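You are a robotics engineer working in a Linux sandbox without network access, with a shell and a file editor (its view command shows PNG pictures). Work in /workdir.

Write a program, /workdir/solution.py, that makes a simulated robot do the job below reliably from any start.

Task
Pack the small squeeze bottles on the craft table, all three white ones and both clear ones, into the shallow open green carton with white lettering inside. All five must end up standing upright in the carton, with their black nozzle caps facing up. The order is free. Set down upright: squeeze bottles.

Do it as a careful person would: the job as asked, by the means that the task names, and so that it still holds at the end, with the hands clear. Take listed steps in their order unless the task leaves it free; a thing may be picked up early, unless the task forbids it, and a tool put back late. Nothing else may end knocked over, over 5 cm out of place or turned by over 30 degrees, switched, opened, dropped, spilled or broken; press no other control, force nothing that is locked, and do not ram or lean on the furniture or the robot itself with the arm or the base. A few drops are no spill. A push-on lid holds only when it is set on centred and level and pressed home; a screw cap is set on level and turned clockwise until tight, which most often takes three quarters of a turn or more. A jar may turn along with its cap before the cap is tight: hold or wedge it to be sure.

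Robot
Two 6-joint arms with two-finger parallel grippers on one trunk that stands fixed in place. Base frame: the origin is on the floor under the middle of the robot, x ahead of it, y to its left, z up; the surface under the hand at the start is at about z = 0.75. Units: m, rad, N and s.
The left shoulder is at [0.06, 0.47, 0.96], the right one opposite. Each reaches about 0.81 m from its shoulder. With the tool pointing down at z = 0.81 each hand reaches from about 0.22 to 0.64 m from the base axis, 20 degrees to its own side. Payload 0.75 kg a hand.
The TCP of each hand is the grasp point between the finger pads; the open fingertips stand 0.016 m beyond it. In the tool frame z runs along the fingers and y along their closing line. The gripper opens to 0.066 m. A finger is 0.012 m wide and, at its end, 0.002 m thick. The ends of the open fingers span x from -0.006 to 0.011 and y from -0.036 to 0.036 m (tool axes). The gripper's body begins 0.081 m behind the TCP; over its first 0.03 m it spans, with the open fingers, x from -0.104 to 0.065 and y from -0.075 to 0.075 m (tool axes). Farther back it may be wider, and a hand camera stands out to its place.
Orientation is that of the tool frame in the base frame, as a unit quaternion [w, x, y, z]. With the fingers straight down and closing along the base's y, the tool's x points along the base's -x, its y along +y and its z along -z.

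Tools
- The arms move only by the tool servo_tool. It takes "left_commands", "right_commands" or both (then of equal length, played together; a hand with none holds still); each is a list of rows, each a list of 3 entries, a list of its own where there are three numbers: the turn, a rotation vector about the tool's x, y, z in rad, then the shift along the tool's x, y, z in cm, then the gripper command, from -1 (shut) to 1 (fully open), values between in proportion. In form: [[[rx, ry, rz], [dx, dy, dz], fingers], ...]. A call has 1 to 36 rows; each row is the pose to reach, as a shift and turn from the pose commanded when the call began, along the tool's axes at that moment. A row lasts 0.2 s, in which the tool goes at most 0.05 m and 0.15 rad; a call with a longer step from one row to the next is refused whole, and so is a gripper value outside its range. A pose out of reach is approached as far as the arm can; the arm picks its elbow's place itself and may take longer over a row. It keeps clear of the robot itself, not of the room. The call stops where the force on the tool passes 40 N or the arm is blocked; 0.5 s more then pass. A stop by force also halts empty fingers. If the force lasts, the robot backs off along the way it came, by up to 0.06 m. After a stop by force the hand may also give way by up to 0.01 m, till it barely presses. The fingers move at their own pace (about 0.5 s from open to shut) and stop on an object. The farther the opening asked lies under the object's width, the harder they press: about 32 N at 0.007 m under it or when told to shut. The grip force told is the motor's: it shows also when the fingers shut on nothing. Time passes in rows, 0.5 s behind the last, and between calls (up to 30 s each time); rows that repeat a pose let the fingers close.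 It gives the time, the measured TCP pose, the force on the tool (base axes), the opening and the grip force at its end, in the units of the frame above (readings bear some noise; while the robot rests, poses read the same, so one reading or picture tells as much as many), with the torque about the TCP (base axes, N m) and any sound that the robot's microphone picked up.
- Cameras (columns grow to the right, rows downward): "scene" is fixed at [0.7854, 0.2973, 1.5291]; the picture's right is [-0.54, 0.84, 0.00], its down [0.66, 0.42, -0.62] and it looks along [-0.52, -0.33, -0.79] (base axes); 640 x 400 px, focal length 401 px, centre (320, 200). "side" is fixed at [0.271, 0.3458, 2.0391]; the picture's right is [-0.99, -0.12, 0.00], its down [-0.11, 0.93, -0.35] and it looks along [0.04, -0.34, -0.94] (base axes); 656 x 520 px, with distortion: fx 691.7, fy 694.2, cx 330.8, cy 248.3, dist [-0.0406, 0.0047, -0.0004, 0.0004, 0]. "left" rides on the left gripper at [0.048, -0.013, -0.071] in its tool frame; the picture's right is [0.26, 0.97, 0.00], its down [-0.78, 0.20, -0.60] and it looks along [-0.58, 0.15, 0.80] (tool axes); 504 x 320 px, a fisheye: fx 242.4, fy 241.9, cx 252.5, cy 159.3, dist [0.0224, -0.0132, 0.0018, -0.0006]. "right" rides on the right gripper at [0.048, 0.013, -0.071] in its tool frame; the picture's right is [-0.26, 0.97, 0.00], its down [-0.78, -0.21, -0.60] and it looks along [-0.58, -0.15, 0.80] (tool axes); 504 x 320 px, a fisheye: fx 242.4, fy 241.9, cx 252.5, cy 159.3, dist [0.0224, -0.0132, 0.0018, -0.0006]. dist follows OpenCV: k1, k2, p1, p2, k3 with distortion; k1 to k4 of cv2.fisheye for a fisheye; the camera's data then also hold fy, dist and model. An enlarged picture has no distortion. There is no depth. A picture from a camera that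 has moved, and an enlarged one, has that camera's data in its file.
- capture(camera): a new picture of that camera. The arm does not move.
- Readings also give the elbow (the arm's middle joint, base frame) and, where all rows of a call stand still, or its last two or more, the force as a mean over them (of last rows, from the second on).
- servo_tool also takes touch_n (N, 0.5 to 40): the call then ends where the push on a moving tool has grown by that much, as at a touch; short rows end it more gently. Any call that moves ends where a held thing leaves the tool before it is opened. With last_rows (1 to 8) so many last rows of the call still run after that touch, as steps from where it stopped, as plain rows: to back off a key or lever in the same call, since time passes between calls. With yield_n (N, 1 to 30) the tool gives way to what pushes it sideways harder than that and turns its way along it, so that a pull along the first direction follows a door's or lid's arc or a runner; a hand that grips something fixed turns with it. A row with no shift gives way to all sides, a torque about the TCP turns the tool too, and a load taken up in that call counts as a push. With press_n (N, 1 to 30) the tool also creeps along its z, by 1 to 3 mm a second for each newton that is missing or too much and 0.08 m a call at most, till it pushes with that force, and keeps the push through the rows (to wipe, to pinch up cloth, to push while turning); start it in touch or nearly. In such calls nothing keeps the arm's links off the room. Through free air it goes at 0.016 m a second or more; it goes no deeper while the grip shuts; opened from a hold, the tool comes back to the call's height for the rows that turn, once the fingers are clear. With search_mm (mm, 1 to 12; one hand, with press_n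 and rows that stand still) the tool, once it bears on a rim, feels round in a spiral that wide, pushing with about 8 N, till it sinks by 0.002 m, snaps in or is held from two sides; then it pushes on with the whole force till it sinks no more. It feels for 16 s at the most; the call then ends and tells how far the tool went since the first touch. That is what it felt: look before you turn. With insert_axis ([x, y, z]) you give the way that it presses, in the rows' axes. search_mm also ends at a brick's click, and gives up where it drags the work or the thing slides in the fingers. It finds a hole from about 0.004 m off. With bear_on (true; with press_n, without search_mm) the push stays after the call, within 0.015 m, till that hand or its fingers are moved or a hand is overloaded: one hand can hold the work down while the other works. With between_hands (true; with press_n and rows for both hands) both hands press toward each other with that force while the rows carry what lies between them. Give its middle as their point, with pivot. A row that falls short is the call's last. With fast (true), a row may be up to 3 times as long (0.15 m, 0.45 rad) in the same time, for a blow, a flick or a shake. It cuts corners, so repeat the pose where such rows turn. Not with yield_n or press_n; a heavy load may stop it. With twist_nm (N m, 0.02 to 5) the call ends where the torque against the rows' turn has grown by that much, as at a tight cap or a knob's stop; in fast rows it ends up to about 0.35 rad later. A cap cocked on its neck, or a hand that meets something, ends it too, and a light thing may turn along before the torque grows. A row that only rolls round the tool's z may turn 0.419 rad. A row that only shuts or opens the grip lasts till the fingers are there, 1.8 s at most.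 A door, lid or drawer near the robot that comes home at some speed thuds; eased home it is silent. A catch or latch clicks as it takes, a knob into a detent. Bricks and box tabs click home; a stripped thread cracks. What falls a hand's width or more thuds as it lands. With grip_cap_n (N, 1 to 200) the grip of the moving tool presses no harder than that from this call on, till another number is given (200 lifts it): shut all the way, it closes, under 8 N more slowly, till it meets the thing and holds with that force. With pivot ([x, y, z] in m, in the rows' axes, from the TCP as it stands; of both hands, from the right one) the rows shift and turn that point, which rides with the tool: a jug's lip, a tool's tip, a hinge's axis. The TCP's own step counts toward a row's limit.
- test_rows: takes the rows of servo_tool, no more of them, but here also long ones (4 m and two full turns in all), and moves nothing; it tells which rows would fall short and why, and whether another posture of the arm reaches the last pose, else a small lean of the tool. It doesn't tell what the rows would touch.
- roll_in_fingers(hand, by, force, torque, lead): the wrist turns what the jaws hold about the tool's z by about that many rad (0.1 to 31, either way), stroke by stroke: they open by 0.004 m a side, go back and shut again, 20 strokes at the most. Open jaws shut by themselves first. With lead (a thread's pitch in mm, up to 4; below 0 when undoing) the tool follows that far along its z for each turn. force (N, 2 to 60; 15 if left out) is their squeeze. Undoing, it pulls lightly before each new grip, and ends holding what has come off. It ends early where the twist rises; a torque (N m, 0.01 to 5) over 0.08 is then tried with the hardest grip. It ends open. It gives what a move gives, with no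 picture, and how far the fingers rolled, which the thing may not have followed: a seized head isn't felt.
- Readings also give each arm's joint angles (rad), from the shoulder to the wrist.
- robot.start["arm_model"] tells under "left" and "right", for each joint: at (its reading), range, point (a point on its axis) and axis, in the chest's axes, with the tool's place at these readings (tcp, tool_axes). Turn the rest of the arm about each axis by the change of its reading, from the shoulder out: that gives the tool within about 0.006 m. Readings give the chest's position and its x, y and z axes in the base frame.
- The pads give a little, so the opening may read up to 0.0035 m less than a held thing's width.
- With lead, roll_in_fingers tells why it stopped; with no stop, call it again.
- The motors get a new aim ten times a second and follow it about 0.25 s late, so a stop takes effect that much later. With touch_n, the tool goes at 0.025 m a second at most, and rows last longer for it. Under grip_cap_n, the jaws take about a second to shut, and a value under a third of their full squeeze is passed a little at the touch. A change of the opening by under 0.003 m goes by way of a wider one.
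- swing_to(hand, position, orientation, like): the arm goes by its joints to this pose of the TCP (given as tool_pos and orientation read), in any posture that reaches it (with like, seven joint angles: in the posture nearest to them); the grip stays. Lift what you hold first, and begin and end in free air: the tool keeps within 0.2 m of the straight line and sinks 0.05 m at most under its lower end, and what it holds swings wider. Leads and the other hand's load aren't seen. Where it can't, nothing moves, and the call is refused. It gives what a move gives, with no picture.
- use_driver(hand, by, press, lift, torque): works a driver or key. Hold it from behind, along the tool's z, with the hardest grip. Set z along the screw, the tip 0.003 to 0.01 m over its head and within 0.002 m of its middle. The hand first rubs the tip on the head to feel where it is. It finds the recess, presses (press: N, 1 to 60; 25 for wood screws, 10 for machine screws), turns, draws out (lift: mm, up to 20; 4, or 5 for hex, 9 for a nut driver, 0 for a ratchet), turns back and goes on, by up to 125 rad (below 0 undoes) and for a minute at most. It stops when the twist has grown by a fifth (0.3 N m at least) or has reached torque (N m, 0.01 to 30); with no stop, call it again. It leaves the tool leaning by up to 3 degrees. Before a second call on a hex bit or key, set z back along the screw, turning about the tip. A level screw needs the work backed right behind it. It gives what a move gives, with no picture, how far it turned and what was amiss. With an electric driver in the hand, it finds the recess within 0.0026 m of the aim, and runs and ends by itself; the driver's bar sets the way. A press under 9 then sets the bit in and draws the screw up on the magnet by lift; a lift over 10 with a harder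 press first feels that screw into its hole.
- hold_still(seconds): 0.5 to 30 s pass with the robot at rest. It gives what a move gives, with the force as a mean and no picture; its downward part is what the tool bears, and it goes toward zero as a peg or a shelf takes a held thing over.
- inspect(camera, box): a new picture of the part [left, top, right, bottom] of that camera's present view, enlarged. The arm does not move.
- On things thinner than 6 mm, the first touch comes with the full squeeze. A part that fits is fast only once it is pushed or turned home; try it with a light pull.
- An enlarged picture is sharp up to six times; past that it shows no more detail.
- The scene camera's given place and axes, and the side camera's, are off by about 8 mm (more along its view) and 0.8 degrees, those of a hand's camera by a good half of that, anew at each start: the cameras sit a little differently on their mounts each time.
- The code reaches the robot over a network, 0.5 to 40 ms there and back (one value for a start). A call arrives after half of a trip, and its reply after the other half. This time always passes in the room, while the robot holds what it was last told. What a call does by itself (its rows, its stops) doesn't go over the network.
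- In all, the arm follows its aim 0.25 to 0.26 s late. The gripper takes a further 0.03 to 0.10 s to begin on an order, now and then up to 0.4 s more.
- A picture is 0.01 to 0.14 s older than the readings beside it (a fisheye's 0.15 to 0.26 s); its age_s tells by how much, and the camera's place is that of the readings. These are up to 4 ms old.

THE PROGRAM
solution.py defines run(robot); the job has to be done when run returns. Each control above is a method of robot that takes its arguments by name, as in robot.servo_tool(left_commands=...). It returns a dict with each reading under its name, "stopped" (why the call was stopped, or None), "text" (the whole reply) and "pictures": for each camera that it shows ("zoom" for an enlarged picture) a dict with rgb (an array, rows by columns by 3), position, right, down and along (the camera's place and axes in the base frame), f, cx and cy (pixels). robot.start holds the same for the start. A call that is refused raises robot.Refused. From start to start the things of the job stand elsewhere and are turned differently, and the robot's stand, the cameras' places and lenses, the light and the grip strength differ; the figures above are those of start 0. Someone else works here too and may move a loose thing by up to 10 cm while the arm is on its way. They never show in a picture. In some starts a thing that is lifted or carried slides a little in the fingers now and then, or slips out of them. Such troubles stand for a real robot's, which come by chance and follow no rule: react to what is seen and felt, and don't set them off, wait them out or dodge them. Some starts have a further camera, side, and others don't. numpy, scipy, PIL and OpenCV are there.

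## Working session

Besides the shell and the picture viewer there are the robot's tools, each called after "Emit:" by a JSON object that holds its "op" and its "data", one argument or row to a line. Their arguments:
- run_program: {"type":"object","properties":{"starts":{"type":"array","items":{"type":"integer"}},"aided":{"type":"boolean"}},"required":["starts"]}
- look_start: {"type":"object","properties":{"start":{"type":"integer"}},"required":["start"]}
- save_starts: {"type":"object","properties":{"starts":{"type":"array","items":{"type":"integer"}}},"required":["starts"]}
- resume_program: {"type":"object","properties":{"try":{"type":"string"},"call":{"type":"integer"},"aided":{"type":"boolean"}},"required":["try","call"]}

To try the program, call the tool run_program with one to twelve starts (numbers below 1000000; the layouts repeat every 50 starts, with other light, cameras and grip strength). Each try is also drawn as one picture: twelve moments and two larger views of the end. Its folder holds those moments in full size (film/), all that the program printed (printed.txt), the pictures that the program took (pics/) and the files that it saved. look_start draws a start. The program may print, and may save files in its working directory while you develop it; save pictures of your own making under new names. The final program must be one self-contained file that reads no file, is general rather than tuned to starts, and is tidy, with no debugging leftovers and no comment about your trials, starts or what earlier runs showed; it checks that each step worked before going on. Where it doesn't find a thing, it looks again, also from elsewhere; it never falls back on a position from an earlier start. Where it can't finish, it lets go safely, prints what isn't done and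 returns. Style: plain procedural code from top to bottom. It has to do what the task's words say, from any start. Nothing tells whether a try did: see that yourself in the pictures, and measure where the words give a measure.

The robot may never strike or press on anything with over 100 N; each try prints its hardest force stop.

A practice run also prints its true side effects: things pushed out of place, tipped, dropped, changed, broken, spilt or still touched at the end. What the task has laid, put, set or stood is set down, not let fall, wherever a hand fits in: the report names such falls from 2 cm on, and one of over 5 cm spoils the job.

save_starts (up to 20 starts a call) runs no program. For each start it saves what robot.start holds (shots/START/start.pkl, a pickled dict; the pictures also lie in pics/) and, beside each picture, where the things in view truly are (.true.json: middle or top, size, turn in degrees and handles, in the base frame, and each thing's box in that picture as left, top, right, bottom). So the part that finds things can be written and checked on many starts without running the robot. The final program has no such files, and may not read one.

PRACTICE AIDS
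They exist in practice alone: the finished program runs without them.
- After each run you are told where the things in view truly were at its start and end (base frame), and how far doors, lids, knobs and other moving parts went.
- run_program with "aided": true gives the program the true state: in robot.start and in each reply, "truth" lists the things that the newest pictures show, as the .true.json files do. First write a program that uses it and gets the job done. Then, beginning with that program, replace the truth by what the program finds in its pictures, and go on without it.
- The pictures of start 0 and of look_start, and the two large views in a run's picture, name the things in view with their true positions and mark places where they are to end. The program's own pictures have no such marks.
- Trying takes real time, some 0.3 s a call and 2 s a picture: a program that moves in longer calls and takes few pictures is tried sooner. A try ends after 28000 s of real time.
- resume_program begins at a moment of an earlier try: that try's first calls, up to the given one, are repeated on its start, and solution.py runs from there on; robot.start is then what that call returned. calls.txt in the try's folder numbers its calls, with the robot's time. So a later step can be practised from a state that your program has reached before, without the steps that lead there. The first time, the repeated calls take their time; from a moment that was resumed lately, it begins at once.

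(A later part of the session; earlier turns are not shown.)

View /workdir/m.png

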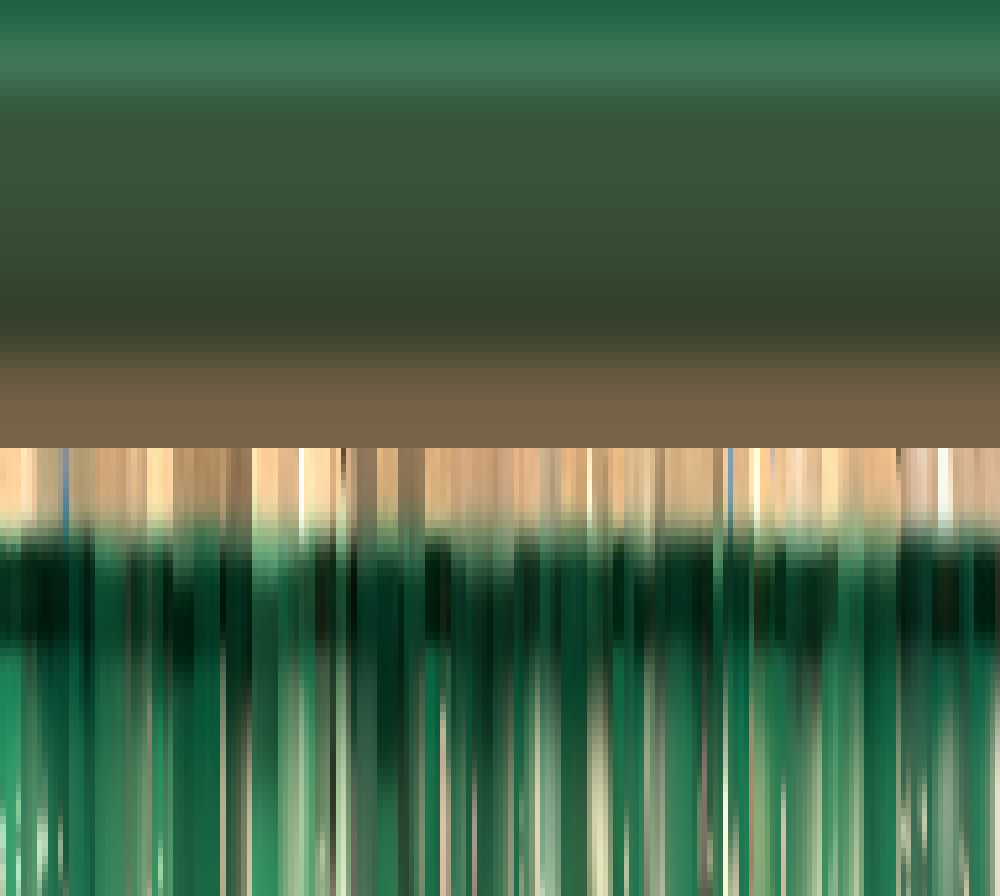

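```bash
cd /workdir && ls -la . dev runs && cat dev/v2.py
```

```text
.:
total 412068
drwxr-xr-x  7 agent agent      4096 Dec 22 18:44 .
drwxr-xr-x 22 root  root       4096 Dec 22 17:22 ..
drwxr-xr-x  2 agent agent      4096 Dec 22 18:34 dev
-rw-r--r--  1 agent agent    411787 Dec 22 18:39 f_scene.pkl
-rw-r--r--  1 agent agent    447588 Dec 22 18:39 f_side.pkl
-rw-r--r--  1 agent agent 245685089 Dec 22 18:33 fixedset.pkl
-rw-r--r--  1 agent agent 154717940 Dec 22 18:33 handset.pkl
-rw-r--r--  1 agent agent       805 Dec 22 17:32 lay.py
-rw-r--r--  1 agent agent     33207 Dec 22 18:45 m.png
-rw-r--r--  1 agent agent   4646493 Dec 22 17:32 m0.png
-rw-r--r--  1 agent agent   2822101 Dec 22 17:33 m1.png
-rw-r--r--  1 agent agent   2421903 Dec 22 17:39 m2.png
-rw-r--r--  1 agent agent   2656309 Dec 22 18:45 m_after.png
-rw-r--r--  1 agent agent   2585541 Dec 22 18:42 m_low.png
-rw-r--r--  1 agent agent   2335603 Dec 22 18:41 m_scene.png
-rw-r--r--  1 agent agent   2812586 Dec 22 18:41 m_side.png
-rw-r--r--  1 agent agent    103774 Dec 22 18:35 o0.pkl
-rw-r--r--  1 agent agent       922 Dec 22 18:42 o0.txt
-rw-r--r--  1 agent agent    103774 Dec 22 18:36 o1.pkl
-rw-r--r--  1 agent agent       915 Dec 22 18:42 o1.txt
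drwxr-xr-x  2 agent agent      4096 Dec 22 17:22 pics
drwxr-xr-x 25 agent agent      4096 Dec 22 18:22 runs
drwxr-xr-x 22 agent agent      4096 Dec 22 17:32 shots
-rw-r--r--  1 agent agent     24666 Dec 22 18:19 solution.py
drwxr-xr-x  3 agent agent      4096 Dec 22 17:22 start0
-rw-r--r--  1 agent agent       964 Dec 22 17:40 t1.py
-rw-r--r--  1 agent agent      1776 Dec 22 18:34 t10.py
-rw-r--r--  1 agent agent      1131 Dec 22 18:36 t11.py
-rw-r--r--  1 agent agent      1260 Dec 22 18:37 t12.py
-rw-r--r--  1 agent agent      1519 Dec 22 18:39 t13.py
-rw-r--r--  1 agent agent      1110 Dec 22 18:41 t14.py
-rw-r--r--  1 agent agent      2544 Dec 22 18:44 t15.py
-rw-r--r--  1 agent agent      3470 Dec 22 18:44 t16.py
-rw-r--r--  1 agent agent       697 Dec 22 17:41 t2.py
-rw-r--r--  1 agent agent      1216 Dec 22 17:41 t3.py
-rw-r--r--  1 agent agent       918 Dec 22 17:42 t4.py
-rw-r--r--  1 agent agent      2247 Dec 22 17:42 t5.py
-rw-r--r--  1 agent agent       830 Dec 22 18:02 t6.py
-rw-r--r--  1 agent agent      1713 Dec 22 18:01 t7.py
-rw-r--r--  1 agent agent       902 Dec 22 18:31 t8.py
-rw-r--r--  1 agent agent      2885 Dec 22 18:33 t9.py

dev:
total 92
drwxr-xr-x 2 agent agent  4096 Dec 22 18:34 .
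drwxr-xr-x 7 agent agent  4096 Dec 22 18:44 ..
-rw-r--r-- 1 agent agent  1470 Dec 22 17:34 base.py
-rw-r--r-- 1 agent agent  1532 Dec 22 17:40 geo.py
-rw-r--r-- 1 agent agent   724 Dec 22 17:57 lg.py
-rw-r--r-- 1 agent agent  1450 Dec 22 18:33 mkset.py
-rw-r--r-- 1 agent agent   734 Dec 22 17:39 mont.py
-rw-r--r-- 1 agent agent 11467 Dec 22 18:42 see.py
-rw-r--r-- 1 agent agent 19744 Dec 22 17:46 v1.py
-rw-r--r-- 1 agent agent 23214 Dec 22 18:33 v2.py
-rw-r--r-- 1 agent agent  3889 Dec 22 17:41 vis.py
-rw-r--r-- 1 agent agent  1459 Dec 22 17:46 wrap.py

runs:
total 100
drwxr-xr-x 25 agent agent 4096 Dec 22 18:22 .
drwxr-xr-x  7 agent agent 4096 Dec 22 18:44 ..
drwxr-xr-x  4 agent agent 4096 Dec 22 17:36 002_start0
drwxr-xr-x  4 agent agent 4096 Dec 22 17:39 003_start16
drwxr-xr-x  4 agent agent 4096 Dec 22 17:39 003_start8
drwxr-xr-x  4 agent agent 4096 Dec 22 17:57 004_start0
drwxr-xr-x  4 agent agent 4096 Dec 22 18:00 005_start0
drwxr-xr-x  4 agent agent 4096 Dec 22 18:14 006_start1
drwxr-xr-x  4 agent agent 4096 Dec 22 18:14 006_start2
drwxr-xr-x  4 agent agent 4096 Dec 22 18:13 006_start3
drwxr-xr-x  4 agent agent 4096 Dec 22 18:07 006_start4
drwxr-xr-x  4 agent agent 4096 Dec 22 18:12 006_start5
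drwxr-xr-x  4 agent agent 4096 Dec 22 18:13 006_start6
drwxr-xr-x  4 agent agent 4096 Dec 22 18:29 007_start10
drwxr-xr-x  4 agent agent 4096 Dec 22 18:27 007_start11
drwxr-xr-x  4 agent agent 4096 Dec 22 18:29 007_start12
drwxr-xr-x  4 agent agent 4096 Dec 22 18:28 007_start13
drwxr-xr-x  4 agent agent 4096 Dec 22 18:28 007_start14
drwxr-xr-x  4 agent agent 4096 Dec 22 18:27 007_start15
drwxr-xr-x  4 agent agent 4096 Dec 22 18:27 007_start16
drwxr-xr-x  4 agent agent 4096 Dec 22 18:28 007_start4
drwxr-xr-x  4 agent agent 4096 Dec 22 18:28 007_start5
drwxr-xr-x  4 agent agent 4096 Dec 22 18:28 007_start7
drwxr-xr-x  4 agent agent 4096 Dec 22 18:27 007_start8
drwxr-xr-x  4 agent agent 4096 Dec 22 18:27 007_start9
import functools
import itertools

import cv2
import numpy as np
from scipy import ndimage
from scipy.spatial.transform import Rotation

UP = np.array([0.0, 0.0, 1.0])
HANDS = ("left", "right")
TABLE = 0.75
CARTON = np.array([0.109, 0.0735])
RIM = 0.786
FLOOR = 0.774
COLLAR = 0.086
PINCH = 0.047
PAD = np.array([0.003, 0.0, 0.012])
ARM_SPAN, WRIST = 0.596, 0.2
TRAVEL = 0.975
TILTS = np.radians([0, 10, 20, 28, 36, 45, 55, 65])
SWERVES = np.radians(np.arange(-90, 91, 15))
SLOTS = np.array(list(itertools.product(np.linspace(-0.07, 0.07, 7), (-0.034, 0, 0.034))))
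WIDE, LOOSE, FULL = 0.060, 0.048, 0.066
arms = {}


def unit(v):
    return v / (np.linalg.norm(v, axis=-1, keepdims=True) + 1e-12)


def turn(vector):
    return Rotation.from_rotvec(vector).as_matrix()


def turn_between(a, b):
    axis = np.cross(a, b)
    return turn(unit(axis) * np.arctan2(np.linalg.norm(axis), a @ b))


def climb(score, x, steps, rounds):
    x, steps = np.array(x, float), np.array(steps, float)
    ways = np.array(list(itertools.product(*[(0, -1, 1) if s else (0,) for s in steps])))
    for _ in range(rounds):
        for _ in range(8):
            values = score(x + ways * steps)
            best = values.argmax()
            x = x + ways[best] * steps
            if best == 0:
                break
        steps = steps / 2
    return x, values[best]


def project(cam, points):
    d = points - cam["position"]
    x, y, z = d @ cam["right"], d @ cam["down"], d @ cam["along"]
    k = cam.get("dist")
    if cam.get("model") == "fisheye":
        r = np.hypot(x, y) + 1e-9
        t = np.arctan2(r, z)
        q = t * t
        s = t * (1 + q * (k[0] + q * (k[1] + q * (k[2] + q * k[3])))) / r
        x, y = x * s, y * s
    else:
        x, y = x / np.maximum(z, 1e-3), y / np.maximum(z, 1e-3)
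        if k is not None:
            q = x * x + y * y
            s = 1 + q * (k[0] + q * (k[1] + q * k[4]))
            x, y = (x * s + 2 * k[2] * x * y + k[3] * (q + 2 * x * x),
                    y * s + 2 * k[3] * x * y + k[2] * (q + 2 * y * y))
    return np.stack([cam["cx"] + cam["f"] * x, cam["cy"] + cam.get("fy", cam["f"]) * y], -1)


def sample(image, pixels):
    grid = pixels.astype(np.float32) - 0.5
    return np.concatenate([cv2.remap(image, grid[i:i + 30000], None, cv2.INTER_LINEAR, borderValue=(np.nan,) * 3)
                           for i in range(0, len(grid), 30000)])


def develop(picture):
    rgb = cv2.GaussianBlur(picture["rgb"].astype(np.float32), (0, 0), 0.6)
    red, green, blue = rgb[..., 0], rgb[..., 1], rgb[..., 2]
    return dict(picture, light=np.log(rgb.mean(2) + 15), warm=np.log((red + 15) / (blue + 15)),
                green=(green - red) / (green + red + 20))


def arc(z, r, dz, dr, degrees):
    return [[[(r + k * dr) * np.cos(a), (r + k * dr) * np.sin(a), z + k * dz] for k in (-1, 1)]
            for a in np.radians(degrees)]


@functools.lru_cache(None)
def bottle_edges(d):
    sides = lambda rings: [pair for z, r in rings for pair in arc(z, r, 0, d, [-90, 90])]
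    parts = [arc(0.078, 0.0118, -d, d, range(-75, 76, 25)),
             sides([(0.082, 0.0118), (0.089, 0.0118)]) + arc(0.0925, 0.0112, d, d, [-135, -112, 112, 135]),
             arc(0.094, 0.0072, d, -d, range(-80, 81, 40)),
             sides([(0.106, 0.0054), (0.112, 0.0047), (0.118, 0.003)]),
             sides([(z, 0.0178) for z in (0.008, 0.022, 0.036, 0.05, 0.064)])
             + arc(0.001, 0.017, -d, d, [-50, -17, 17, 50])]
    return np.array(sum(parts, [])).reshape(-1, 3), np.repeat(range(5), [len(p) for p in parts])


def bottle_pixels(cam, feet, axes, local):
    axes = np.broadcast_to(axes, feet.shape)
    side = unit(np.cross(axes, cam["position"] - feet - COLLAR * axes) + 1e-9)
    return project(cam, feet[:, None] + local @ np.stack([np.cross(side, axes), side, axes], 1))


def bottle_score(cam, feet, axes, d):
    local, part = bottle_edges(round(d, 4))
    pixels = bottle_pixels(cam, feet, axes, local)
    light, warm = (sample(cam[c], pixels) for c in ("light", "warm"))
    light, warm = light[:, 1::2] - light[:, ::2], warm[:, 1::2] - warm[:, ::2]
    edge = np.nan_to_num(np.where(part < 3, np.tanh(light / 0.6), np.tanh(np.hypot(light, 2 * warm) / 0.25)))
    parts = np.stack([edge[:, part == k].mean(1) for k in range(5)], 1)
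    return parts @ [0.2, 0.2, 0.2, 0.1, 0.1] + 0.2 * np.minimum(parts[:, 0], parts[:, 2])


def fit_bottle(cam, foot, axis):
    for pixels, scale in ((3, 1.0), (1.5, 0.35)):
        collar = foot + COLLAR * axis
        distance = np.linalg.norm(cam["position"] - collar)
        view = unit(cam["position"] - collar)
        side = unit(np.cross(axis, view))
        d = float(np.clip(pixels * distance / cam["f"], 0.0004, 0.002))

        def pose(x):
            axes = unit(axis + x[:, 3:] @ [side, np.cross(side, axis)])
            return collar + x[:, :3] @ [side, np.cross(view, side), view] - COLLAR * axes, axes

        x, score = climb(lambda x: bottle_score(cam, *pose(x), d), np.zeros(5),
                         scale * np.array([0.002, 0.002, 0.04 * distance, 0.05, 0.05]), 4)
        foot, axis = (v[0] for v in pose(x[None]))
    return foot, axis, score


def bottle_near(cam, foot, axis, radius):
    steps = np.arange(-radius, radius + 1e-4, 0.002)
    across = np.array(list(itertools.product(steps, steps, (-0.012, 0, 0.012))))
    feet = foot + across @ turn_between(UP, axis).T
    scores = bottle_score(cam, feet, axis, 0.002)
    fits = []
    for _ in range(3):
        best = feet[scores.argmax()]
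        fits.append(fit_bottle(cam, best, axis))
        scores = np.where(np.linalg.norm(feet - best, axis=1) < 0.01, -1, scores)
    return max(fits, key=lambda fit: fit[2])


def mount_shift(cam):
    corners = np.array([[0.0122, 0.0477, -0.0086], [0.0082, 0.0334, 0.0164],
                        [-0.0019, 0.0332, 0.0164], [-0.0139, 0.0363, -0.0186]])
    points, ahead = [], []
    for side, (i, count) in itertools.product((-1, 1), enumerate((8, 3, 8))):
        a, b = corners[i] * [1, side, 1], corners[i + 1] * [1, side, 1]
        points += [a + (b - a) * (k + 0.5) / count for k in range(count)]
        ahead += [side * unit(b - a) * 0.001] * count
    points = np.array(points)
    outward = unit(project(cam, points + ahead) - project(cam, points))[:, ::-1] * [-1, 1]

    def score(shifts, d):
        pixels = project(cam, points - shifts[:, None])
        contrast = sample(cam["light"], pixels + d * outward) - sample(cam["light"], pixels - d * outward)
        return np.nan_to_num(np.tanh(contrast)).mean(1)

    grid = np.array(list(itertools.product(np.arange(-0.014, 0.0141, 0.002), repeat=3)))
    return climb(lambda x: score(x, 1.2), grid[score(grid, 3).argmax()], [0.001] * 3, 4)


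def read(reply):
    for hand, arm in arms.items():
        w, x, y, z = reply[hand + "_orientation"]
        arm.update(pos=np.array(reply[hand + "_tool_pos"]), rot=Rotation.from_quat([x, y, z, w]).as_matrix(),
                   width=reply[hand + "_gripper_width"], grip=reply[hand + "_grasp_force"],
                   force=np.array(reply[hand + "_wrist_force"]))


def carried(cam, pos, rot):
    return dict(cam, position=pos + rot @ cam["position"], **{k: rot @ cam[k] for k in ("right", "down", "along")})


def set_up(robot):
    for hand in HANDS:
        arms[hand] = dict(shoulder=np.array(robot.start["arm_model"][hand]["point"][1]) + robot.start["chest position"],
                          skew=np.eye(3), opening=FULL, astray=False)
    read(robot.start)
    for hand, arm in arms.items():
        adopt_reading(hand)
        cam = carried(develop(robot.start["pictures"][hand]), -arm["rot"].T @ arm["pos"], arm["rot"].T)
        shift, score = mount_shift(cam)
        dbg("mount", hand, shift, score)
        arm["mount"] = dict(position=cam["position"] + shift, **{k: cam[k] for k in ("right", "down", "along")})


def hand_view(robot, hand):
    arm = arms[hand]
    read(robot.hold_still(seconds=0.5))
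    cam = dict(develop(robot.capture(camera=hand)["pictures"][hand]), **arm["mount"])
    return carried(cam, arm["pos"], arm["rot"] @ arm["skew"])


def attitude(heading, tilt):
    z = np.array([np.sin(tilt) * np.cos(heading), np.sin(tilt) * np.sin(heading), -np.cos(tilt)])
    y = np.array([-np.sin(heading), np.cos(heading), 0.0])
    return np.column_stack([np.cross(y, z), y, z])


def rows_to(hand, places, rots):
    arm = arms[hand]
    start, axes = arm["aim"][:3], arm["aim_rot"]
    return [[list(Rotation.from_matrix(axes.T @ rot).as_rotvec()), list(100 * axes.T @ (place - start)),
             2 * arm["opening"] / FULL - 1] for place, rot in zip(places, rots)]


def commanded(hand, pose):
    return attitude(*pose[3:]) @ arms[hand]["skew"].T


def adopt_reading(hand):
    arm = arms[hand]
    rot = arm["rot"] @ arm["skew"]
    heading = np.arctan2(-rot[0, 1], rot[1, 1])
    tilt = np.arctan2(rot[:2, 2] @ [np.cos(heading), np.sin(heading)], -rot[2, 2])
    arm.update(aim=np.r_[arm["pos"], heading, tilt], aim_rot=arm["rot"])


def move(robot, hand, pose, step=0.04, hold=0, **options):
    arm = arms[hand]
    change = pose - arm["aim"]
    twist = Rotation.from_matrix(commanded(hand, arm["aim"]).T @ arm["aim_rot"]).as_rotvec()
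    angle = np.linalg.norm(change[3:]) + np.linalg.norm(twist)
    count = int(np.ceil(1.5 * max(np.linalg.norm(change[:3]) / step, angle / 0.13, 1e-3)))
    t = np.minimum(np.arange(1, count + hold + 1) / count, 1)
    t = t * t * (3 - 2 * t)
    poses = arm["aim"] + t[:, None] * change
    rots = np.array([commanded(hand, p) @ turn((1 - s) * twist) for p, s in zip(poses, t)])
    for idx in np.array_split(range(len(t)), int(np.ceil(len(t) / 30))):
        part = poses[idx]
        reply = robot.servo_tool(**{hand + "_commands": rows_to(hand, part[:, :3], rots[idx])}, **options)
        read(reply)
        arm.update(aim=part[-1], aim_rot=rots[idx[-1]])
        dbg("move", hand, part[-1], "err", np.round(1000 * (arm["pos"] - part[-1, :3]), 1), "F", arm["force"], "w", arm["width"], arm["grip"])
        if reply["stopped"] or "out of reach" in reply["text"]:
            dbg("SHORT", [l for l in reply["text"].split("\n") if "out of reach" in l])
            adopt_reading(hand)
            arm["astray"] = True
            return False
    return True


def settle(robot, hand, pose, step=0.025, tolerance=0.002):
    arm = arms[hand]
    for attempt in range(3):
        gap = np.linalg.norm(pose[:3] - arm["pos"])
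        if attempt and gap < tolerance:
            break
        lag = arm["aim"][:3] - arm["pos"] if gap < 0.045 else np.zeros(3)
        if not move(robot, hand, shifted(pose, lag), step):
            return False
    return True


def shifted(pose, shift):
    return np.r_[pose[:3] + shift, pose[3:]]


def at_height(pose, z):
    return np.r_[pose[:2], z, pose[3:]]


def fingers(robot, hand, opening, hold, **options):
    arms[hand]["opening"] = opening
    move(robot, hand, arms[hand]["aim"], hold=hold, **options)


def park(robot, hand):
    arm = arms[hand]
    if arm["aim"][2] < TRAVEL - 0.01:
        move(robot, hand, at_height(arm["aim"], TRAVEL))
    arm["opening"] = FULL
    home = np.r_[arm["shoulder"] + [0.22, 0, 0.1], 0, 0]
    move(robot, hand, home, 0.048)
    if arm["astray"]:
        x, y, z, w = Rotation.from_matrix(attitude(0, 0) @ arm["skew"].T).as_quat()
        read(robot.swing_to(hand=hand, position=list(home[:3]), orientation=[w, x, y, z], like=[0, -0.4, 0, 2.0, 0, 1.5, 0]))
        arm.update(aim=home, aim_rot=attitude(0, 0) @ arm["skew"].T, astray=False)


def gripper_balls(hand, opening):
    balls = []
    for d, side, edge in itertools.product((0.002, 0.014, 0.028, 0.044, 0.062, 0.082), (-1, 1), (-1, 0, 1)):
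        r = 0.002 + min(0.28 * d, 0.016)
        balls.append([0.003 + edge * max(0.004 + 0.33 * min(d, 0.07) - r / 2, 0), side * (opening / 2 + r), 0.016 - d, r])
    balls += [[x, y, -0.099, 0.018] for x in (-0.018, 0.018) for y in np.linspace(-0.066, 0.066, 7)]
    across = arms[hand]["mount"]["position"][1]
    balls += [[0.051, across, -0.076, 0.016], [0.048, across, -0.097, 0.018]]
    balls += [[-0.078, 0, -0.108, 0.03], [-0.05, 0, -0.13, 0.025]]
    balls += [[0, 0, z, 0.045] for z in (-0.14, -0.17, -0.2)]
    return np.array(balls)


def bottle_gap(balls, foot):
    across = np.hypot(balls[..., 0] - foot[0], balls[..., 1] - foot[1])
    above = balls[..., 2] - foot[2]
    return np.min([np.hypot(np.maximum(across - r, 0), np.maximum(above - top, 0))
                   for r, top in ((0.018, 0.072), (0.012, 0.094), (0.006, 0.123))], 0) - balls[..., 3]


def carton_gap(balls, carton):
    local = (balls[..., :3] - [carton[0], carton[1], 0]) @ turn(carton[2] * UP)
    beyond = np.maximum(np.abs(local) - [*CARTON, RIM], 0)
    return np.minimum(np.linalg.norm(beyond, axis=-1), balls[..., 2] - TABLE) - balls[..., 3]


def robot_gap(balls, hand):
    shoulder = arms[hand]["shoulder"]
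    deck = np.hypot(np.maximum(balls[..., 0] - 0.175, 0), np.maximum(balls[..., 2] - 0.825, 0))
    column = np.linalg.norm(balls[..., :2] - shoulder[:2], axis=-1) - 0.09
    return np.minimum(deck, column) - balls[..., 3]


def grip_pose(foot, angles):
    return np.r_[foot + (0.05 + 0.008 * np.cos(angles[1])) * UP - 0.003 * attitude(*angles)[:, 0], angles]


def backed(pose, distance):
    return shifted(pose, -distance * attitude(*pose[3:])[:, 2])


def stand_off(pose):
    return backed(pose, min((0.925 - pose[2]) / np.cos(pose[4]), 0.2))


def strain(hand, poses):
    z = attitude(*poses[0][3:])[:, 2]
    wrist = np.array(poses)[:, :3] - WRIST * z - arms[hand]["shoulder"]
    span = np.linalg.norm(wrist, axis=1, keepdims=True)
    out, side = wrist / span, unit(np.cross(UP, wrist))
    forearm = unit(out * span / 2 - np.cross(out, side) * np.sqrt(np.maximum(0.303 ** 2 - span ** 2 / 4, 0)))
    bend, hinge = np.arccos(forearm @ z), np.cross(forearm, z)
    roll = np.abs(np.arctan2((hinge * np.cross(forearm, side)).sum(1), (hinge * side).sum(1)))
    if span.max() > ARM_SPAN or span.min() < 0.15 or bend.min() < 0.25 or bend.max() > 2.1 or roll.max() > 2.2:
        return np.inf
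    return (max(span.max() - 0.575, 0) / 0.02) ** 2 + (max(0.55 - bend.min(), 0) / 0.2) ** 2 + (roll.max() / 1.7) ** 4


def crowding(gap):
    return np.where(gap < 0.003, 50.0, 0) + 3 * (np.maximum(0.028 - gap, 0) / 0.02) ** 2


def options(foot, opening, carton, others):
    shape = (2, len(TILTS), len(SWERVES))
    cost, poses, swept = np.zeros(shape), np.zeros(shape + (5,)), []
    for i, hand in enumerate(HANDS):
        out = foot - arms[hand]["shoulder"]
        balls = gripper_balls(hand, opening)
        for (j, tilt), (k, swerve) in itertools.product(enumerate(TILTS), enumerate(SWERVES)):
            pose = poses[i, j, k] = grip_pose(foot, [np.arctan2(out[1], out[0]) + swerve, tilt])
            rot = attitude(*pose[3:])
            cost[i, j, k] = 2 * tilt ** 2 + 0.3 * swerve ** 2 + strain(
                hand, [shifted(pose, -0.015 * UP), stand_off(pose), at_height(pose, TRAVEL)])
            centres = pose[:3] + balls[:, :3] @ rot.T - np.arange(0, 0.1, 0.024)[:, None, None] * rot[:, 2]
            swept.append(np.c_[centres.reshape(-1, 3), np.tile(balls[:, 3], len(centres))])
    swept = np.array(swept).reshape(shape + (-1, 4))
    cost += crowding(carton_gap(swept, carton).min(-1) + 0.008)
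    cost += [crowding(robot_gap(swept[i], hand).min(-1) + 0.004) for i, hand in enumerate(HANDS)]
    blocks = np.zeros((len(others),) + shape)
    for n, other in enumerate(others):
        if np.linalg.norm((other - foot)[:2]) < 0.3:
            blocks[n] = crowding(bottle_gap(swept, other).min(-1))
    return cost, blocks, poses


def reachable(robot, hand, poses):
    poses = [arms[hand]["aim"]] + poses
    path = [a + (b - a) * t for a, b in zip(poses, poses[1:]) for t in (1 / 3, 2 / 3, 1)]
    text = robot.test_rows(**{hand + "_commands": rows_to(hand, [p[:3] for p in path], [commanded(hand, p) for p in path])})["text"]
    if "fall short" in text: dbg("UNREACHABLE", text)
    return "fall short" not in text


def in_carton(carton, local, z=FLOOR):
    return np.array([carton[0], carton[1], z]) + turn(carton[2] * UP)[:, :2] @ local


def plan(robot, carton, loose, packed):
    slots = [in_carton(carton, s) for s in SLOTS]
    slots = [s for s in slots if all(np.linalg.norm((s - p)[:2]) > 0.048 for p in packed)]
    spots = loose + slots + packed
    first_slot, first_packed = len(loose), len(loose) + len(slots)
    table = [options(s, WIDE if i < first_slot else LOOSE, carton, spots) for i, s in enumerate(spots[:first_packed])]
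    apart = np.linalg.norm(np.array(spots)[:, None, :2] - np.array(spots)[:, :2], axis=2)

    @functools.lru_cache(None)
    def ways(spot, present):
        cost, blocks, _ = table[spot]
        present = [n for n in present if n != spot]
        cost = cost + blocks[present].sum(0)
        if spot >= first_slot:
            cost = cost + crowding(apart[spot, present] - 0.04).sum()
        return cost.min(2), cost.argmin(2)

    @functools.lru_cache(None)
    def best(left, filled):
        choice = (0.0 if not left else 1000.0 * len(left), None)
        around = left + filled + tuple(range(first_packed, len(spots)))
        for slot in range(first_slot, first_packed):
            if not left or (filled and apart[slot, list(filled)].min() < 0.052):
                continue
            put, put_way = ways(slot, around[len(left):])
            for bottle in left:
                take, take_way = ways(bottle, around)
                i, j = np.unravel_index((take + put).argmin(), put.shape)
                if take[i, j] + put[i, j] >= choice[0]:
                    continue
                rest = best(tuple(n for n in left if n != bottle), tuple(sorted(filled + (slot,))))[0]
                if take[i, j] + put[i, j] + rest < choice[0]:
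                    choice = (take[i, j] + put[i, j] + rest,
                              ((bottle, (i, j, take_way[i, j])), (slot, (i, j, put_way[i, j]))))
        return choice

    for _ in range(20):
        total, choice = best(tuple(range(first_slot)), ())
        if choice is None:
            return None
        (bottle, take_way), (slot, put_way) = choice
        hand, take, put = HANDS[take_way[0]], table[bottle][2][take_way], table[slot][2][put_way]
        dbg("plan", total, hand, take, put)
        fetch = [at_height(stand_off(take), TRAVEL), stand_off(take), shifted(take, -0.015 * UP), at_height(take, TRAVEL)]
        if reachable(robot, hand, fetch + [at_height(put, TRAVEL), shifted(put, -0.015 * UP), stand_off(put)]):
            return dict(hand=hand, foot=spots[bottle], slot=spots[slot], take=take, put=put)
        spot, way = choice[int(reachable(robot, hand, fetch))]
        table[spot][0][way] = np.inf
        ways.cache_clear()
        best.cache_clear()
    return None


def pick(robot, hand, foot, angles):
    arm = arms[hand]
    arm["opening"] = WIDE
    view = stand_off(grip_pose(foot, angles))
    if not (move(robot, hand, at_height(view, TRAVEL), 0.048) and move(robot, hand, view)):
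        return None
    truth(robot)
    for back, radius in ((0.07, 0.05), (0.03, 0.016), (0.0, 0.01), (0.0, 0.01)):
        cam = hand_view(robot, hand)
        seen, axis, score = bottle_near(cam, foot, UP, radius)
        dbg("look", back, "foot", seen, "axis", np.degrees(axis[:2]), score, "tcp", arm["pos"])
        if score < 0.65:
            return None
        fix = turn_between(unit(axis + UP), UP) if back > 0.02 else np.eye(3)
        arm["skew"] = arm["rot"].T @ fix @ arm["rot"] @ arm["skew"]
        foot = arm["pos"] + fix @ (seen + PINCH * axis - arm["pos"]) - PINCH * UP
        target = backed(grip_pose(foot, angles), back)
        if np.linalg.norm(target[:3] - arm["pos"]) > 0.003:
            if not settle(robot, hand, target, tolerance=0.003 if back == 0 else 0.012):
                return None
    fingers(robot, hand, 0.0, 5, grip_cap_n=20)
    return foot


def held(robot, hand, guess):
    arm = arms[hand]
    cam = hand_view(robot, hand)
    rot = arm["rot"] @ arm["skew"]
    foot, axis, score = bottle_near(cam, arm["pos"] + rot @ guess[0], rot @ guess[1], 0.012)
    dbg("held", np.round(1000 * rot.T @ (foot - arm["pos"]), 1), np.round(1000 * rot.T @ (foot + COLLAR * axis - arm["pos"]), 1), "axis", np.degrees(axis[:2]), score, "w", arm["width"], "footz", foot[2])
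    return rot.T @ (foot - arm["pos"]), rot.T @ axis, score


def truth(robot):
    robot.capture(camera="scene")
    things = list(robot.truth)
    if "side" in robot.start["pictures"]:
        robot.capture(camera="side")
        things += [t for t in robot.truth if t not in things]
    carton = [np.r_[t["centre"][:2], np.radians(t["yaw"])] for t in things if "carton" in t["name"]][0]
    B = {tuple(t["centre"]): t for t in things if "squeeze" in t["name"]}.values()
    dbg("truth", carton, [(t["centre"], t["tilt"], t["foot_top_z"][0]) for t in B])
    feet = [np.r_[t["centre"][:2], t["foot_top_z"][0]] for t in B if t["tilt"] < 10]
    inside = lambda f: (np.abs((f - [carton[0], carton[1], 0]) @ turn(carton[2] * UP))[:2] < CARTON).all()
    return carton, [f for f in feet if not inside(f)], [f for f in feet if inside(f)]


def run(robot):
    set_up(robot)
    for hand in HANDS:
        park(robot, hand)
    for _ in range(8):
        carton, loose, packed = truth(robot)
        if not loose:
            break
        step = plan(robot, carton, loose, packed)
        if step is None:
            break
        hand, arm = step["hand"], arms[step["hand"]]
        foot = pick(robot, hand, step["foot"], step["take"][3:])
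        if foot is not None:
            rot = arm["rot"] @ arm["skew"]
            grip = rot.T @ (foot - arm["pos"]), rot.T @ UP
            held(robot, hand, grip)
            ok = move(robot, hand, at_height(arm["aim"], TRAVEL), 0.025)
            ok = ok and arm["width"] > 0.02 and move(robot, hand, at_height(step["put"], TRAVEL), 0.035)
            if ok and arm["width"] > 0.02:
                now = truth(robot)[0]
                slot = in_carton(now, ((step["slot"] - [carton[0], carton[1], 0]) @ turn(carton[2] * UP))[:2])
                grip = held(robot, hand, grip)
                put = np.r_[slot - attitude(*step["put"][3:]) @ grip[0], step["put"][3:]]
                ok = move(robot, hand, at_height(put, TRAVEL)) and settle(robot, hand, shifted(put, 0.02 * UP), tolerance=0.004)
                if ok:
                    grip = held(robot, hand, grip)
                    for _ in range(9):
                        z = arm["pos"][2]
                        move(robot, hand, shifted(arm["aim"], -0.007 * UP), 0.006)
                        dbg("down", 1000 * (z - arm["pos"][2]), "foot", arm["pos"] + attitude(*put[3:]) @ grip[0])
                        if z - arm["pos"][2] < 0.003 and _ > 0:
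                            break
                    fingers(robot, hand, LOOSE, 3)
                    move(robot, hand, shifted(stand_off(put), 0.015 * UP), 0.02)
                    hand_view(robot, hand)
            else:
                dbg("LOST"); truth(robot); hand_view(robot, hand)
        else:
            move(robot, hand, stand_off(arm["aim"]))
        park(robot, hand)
```

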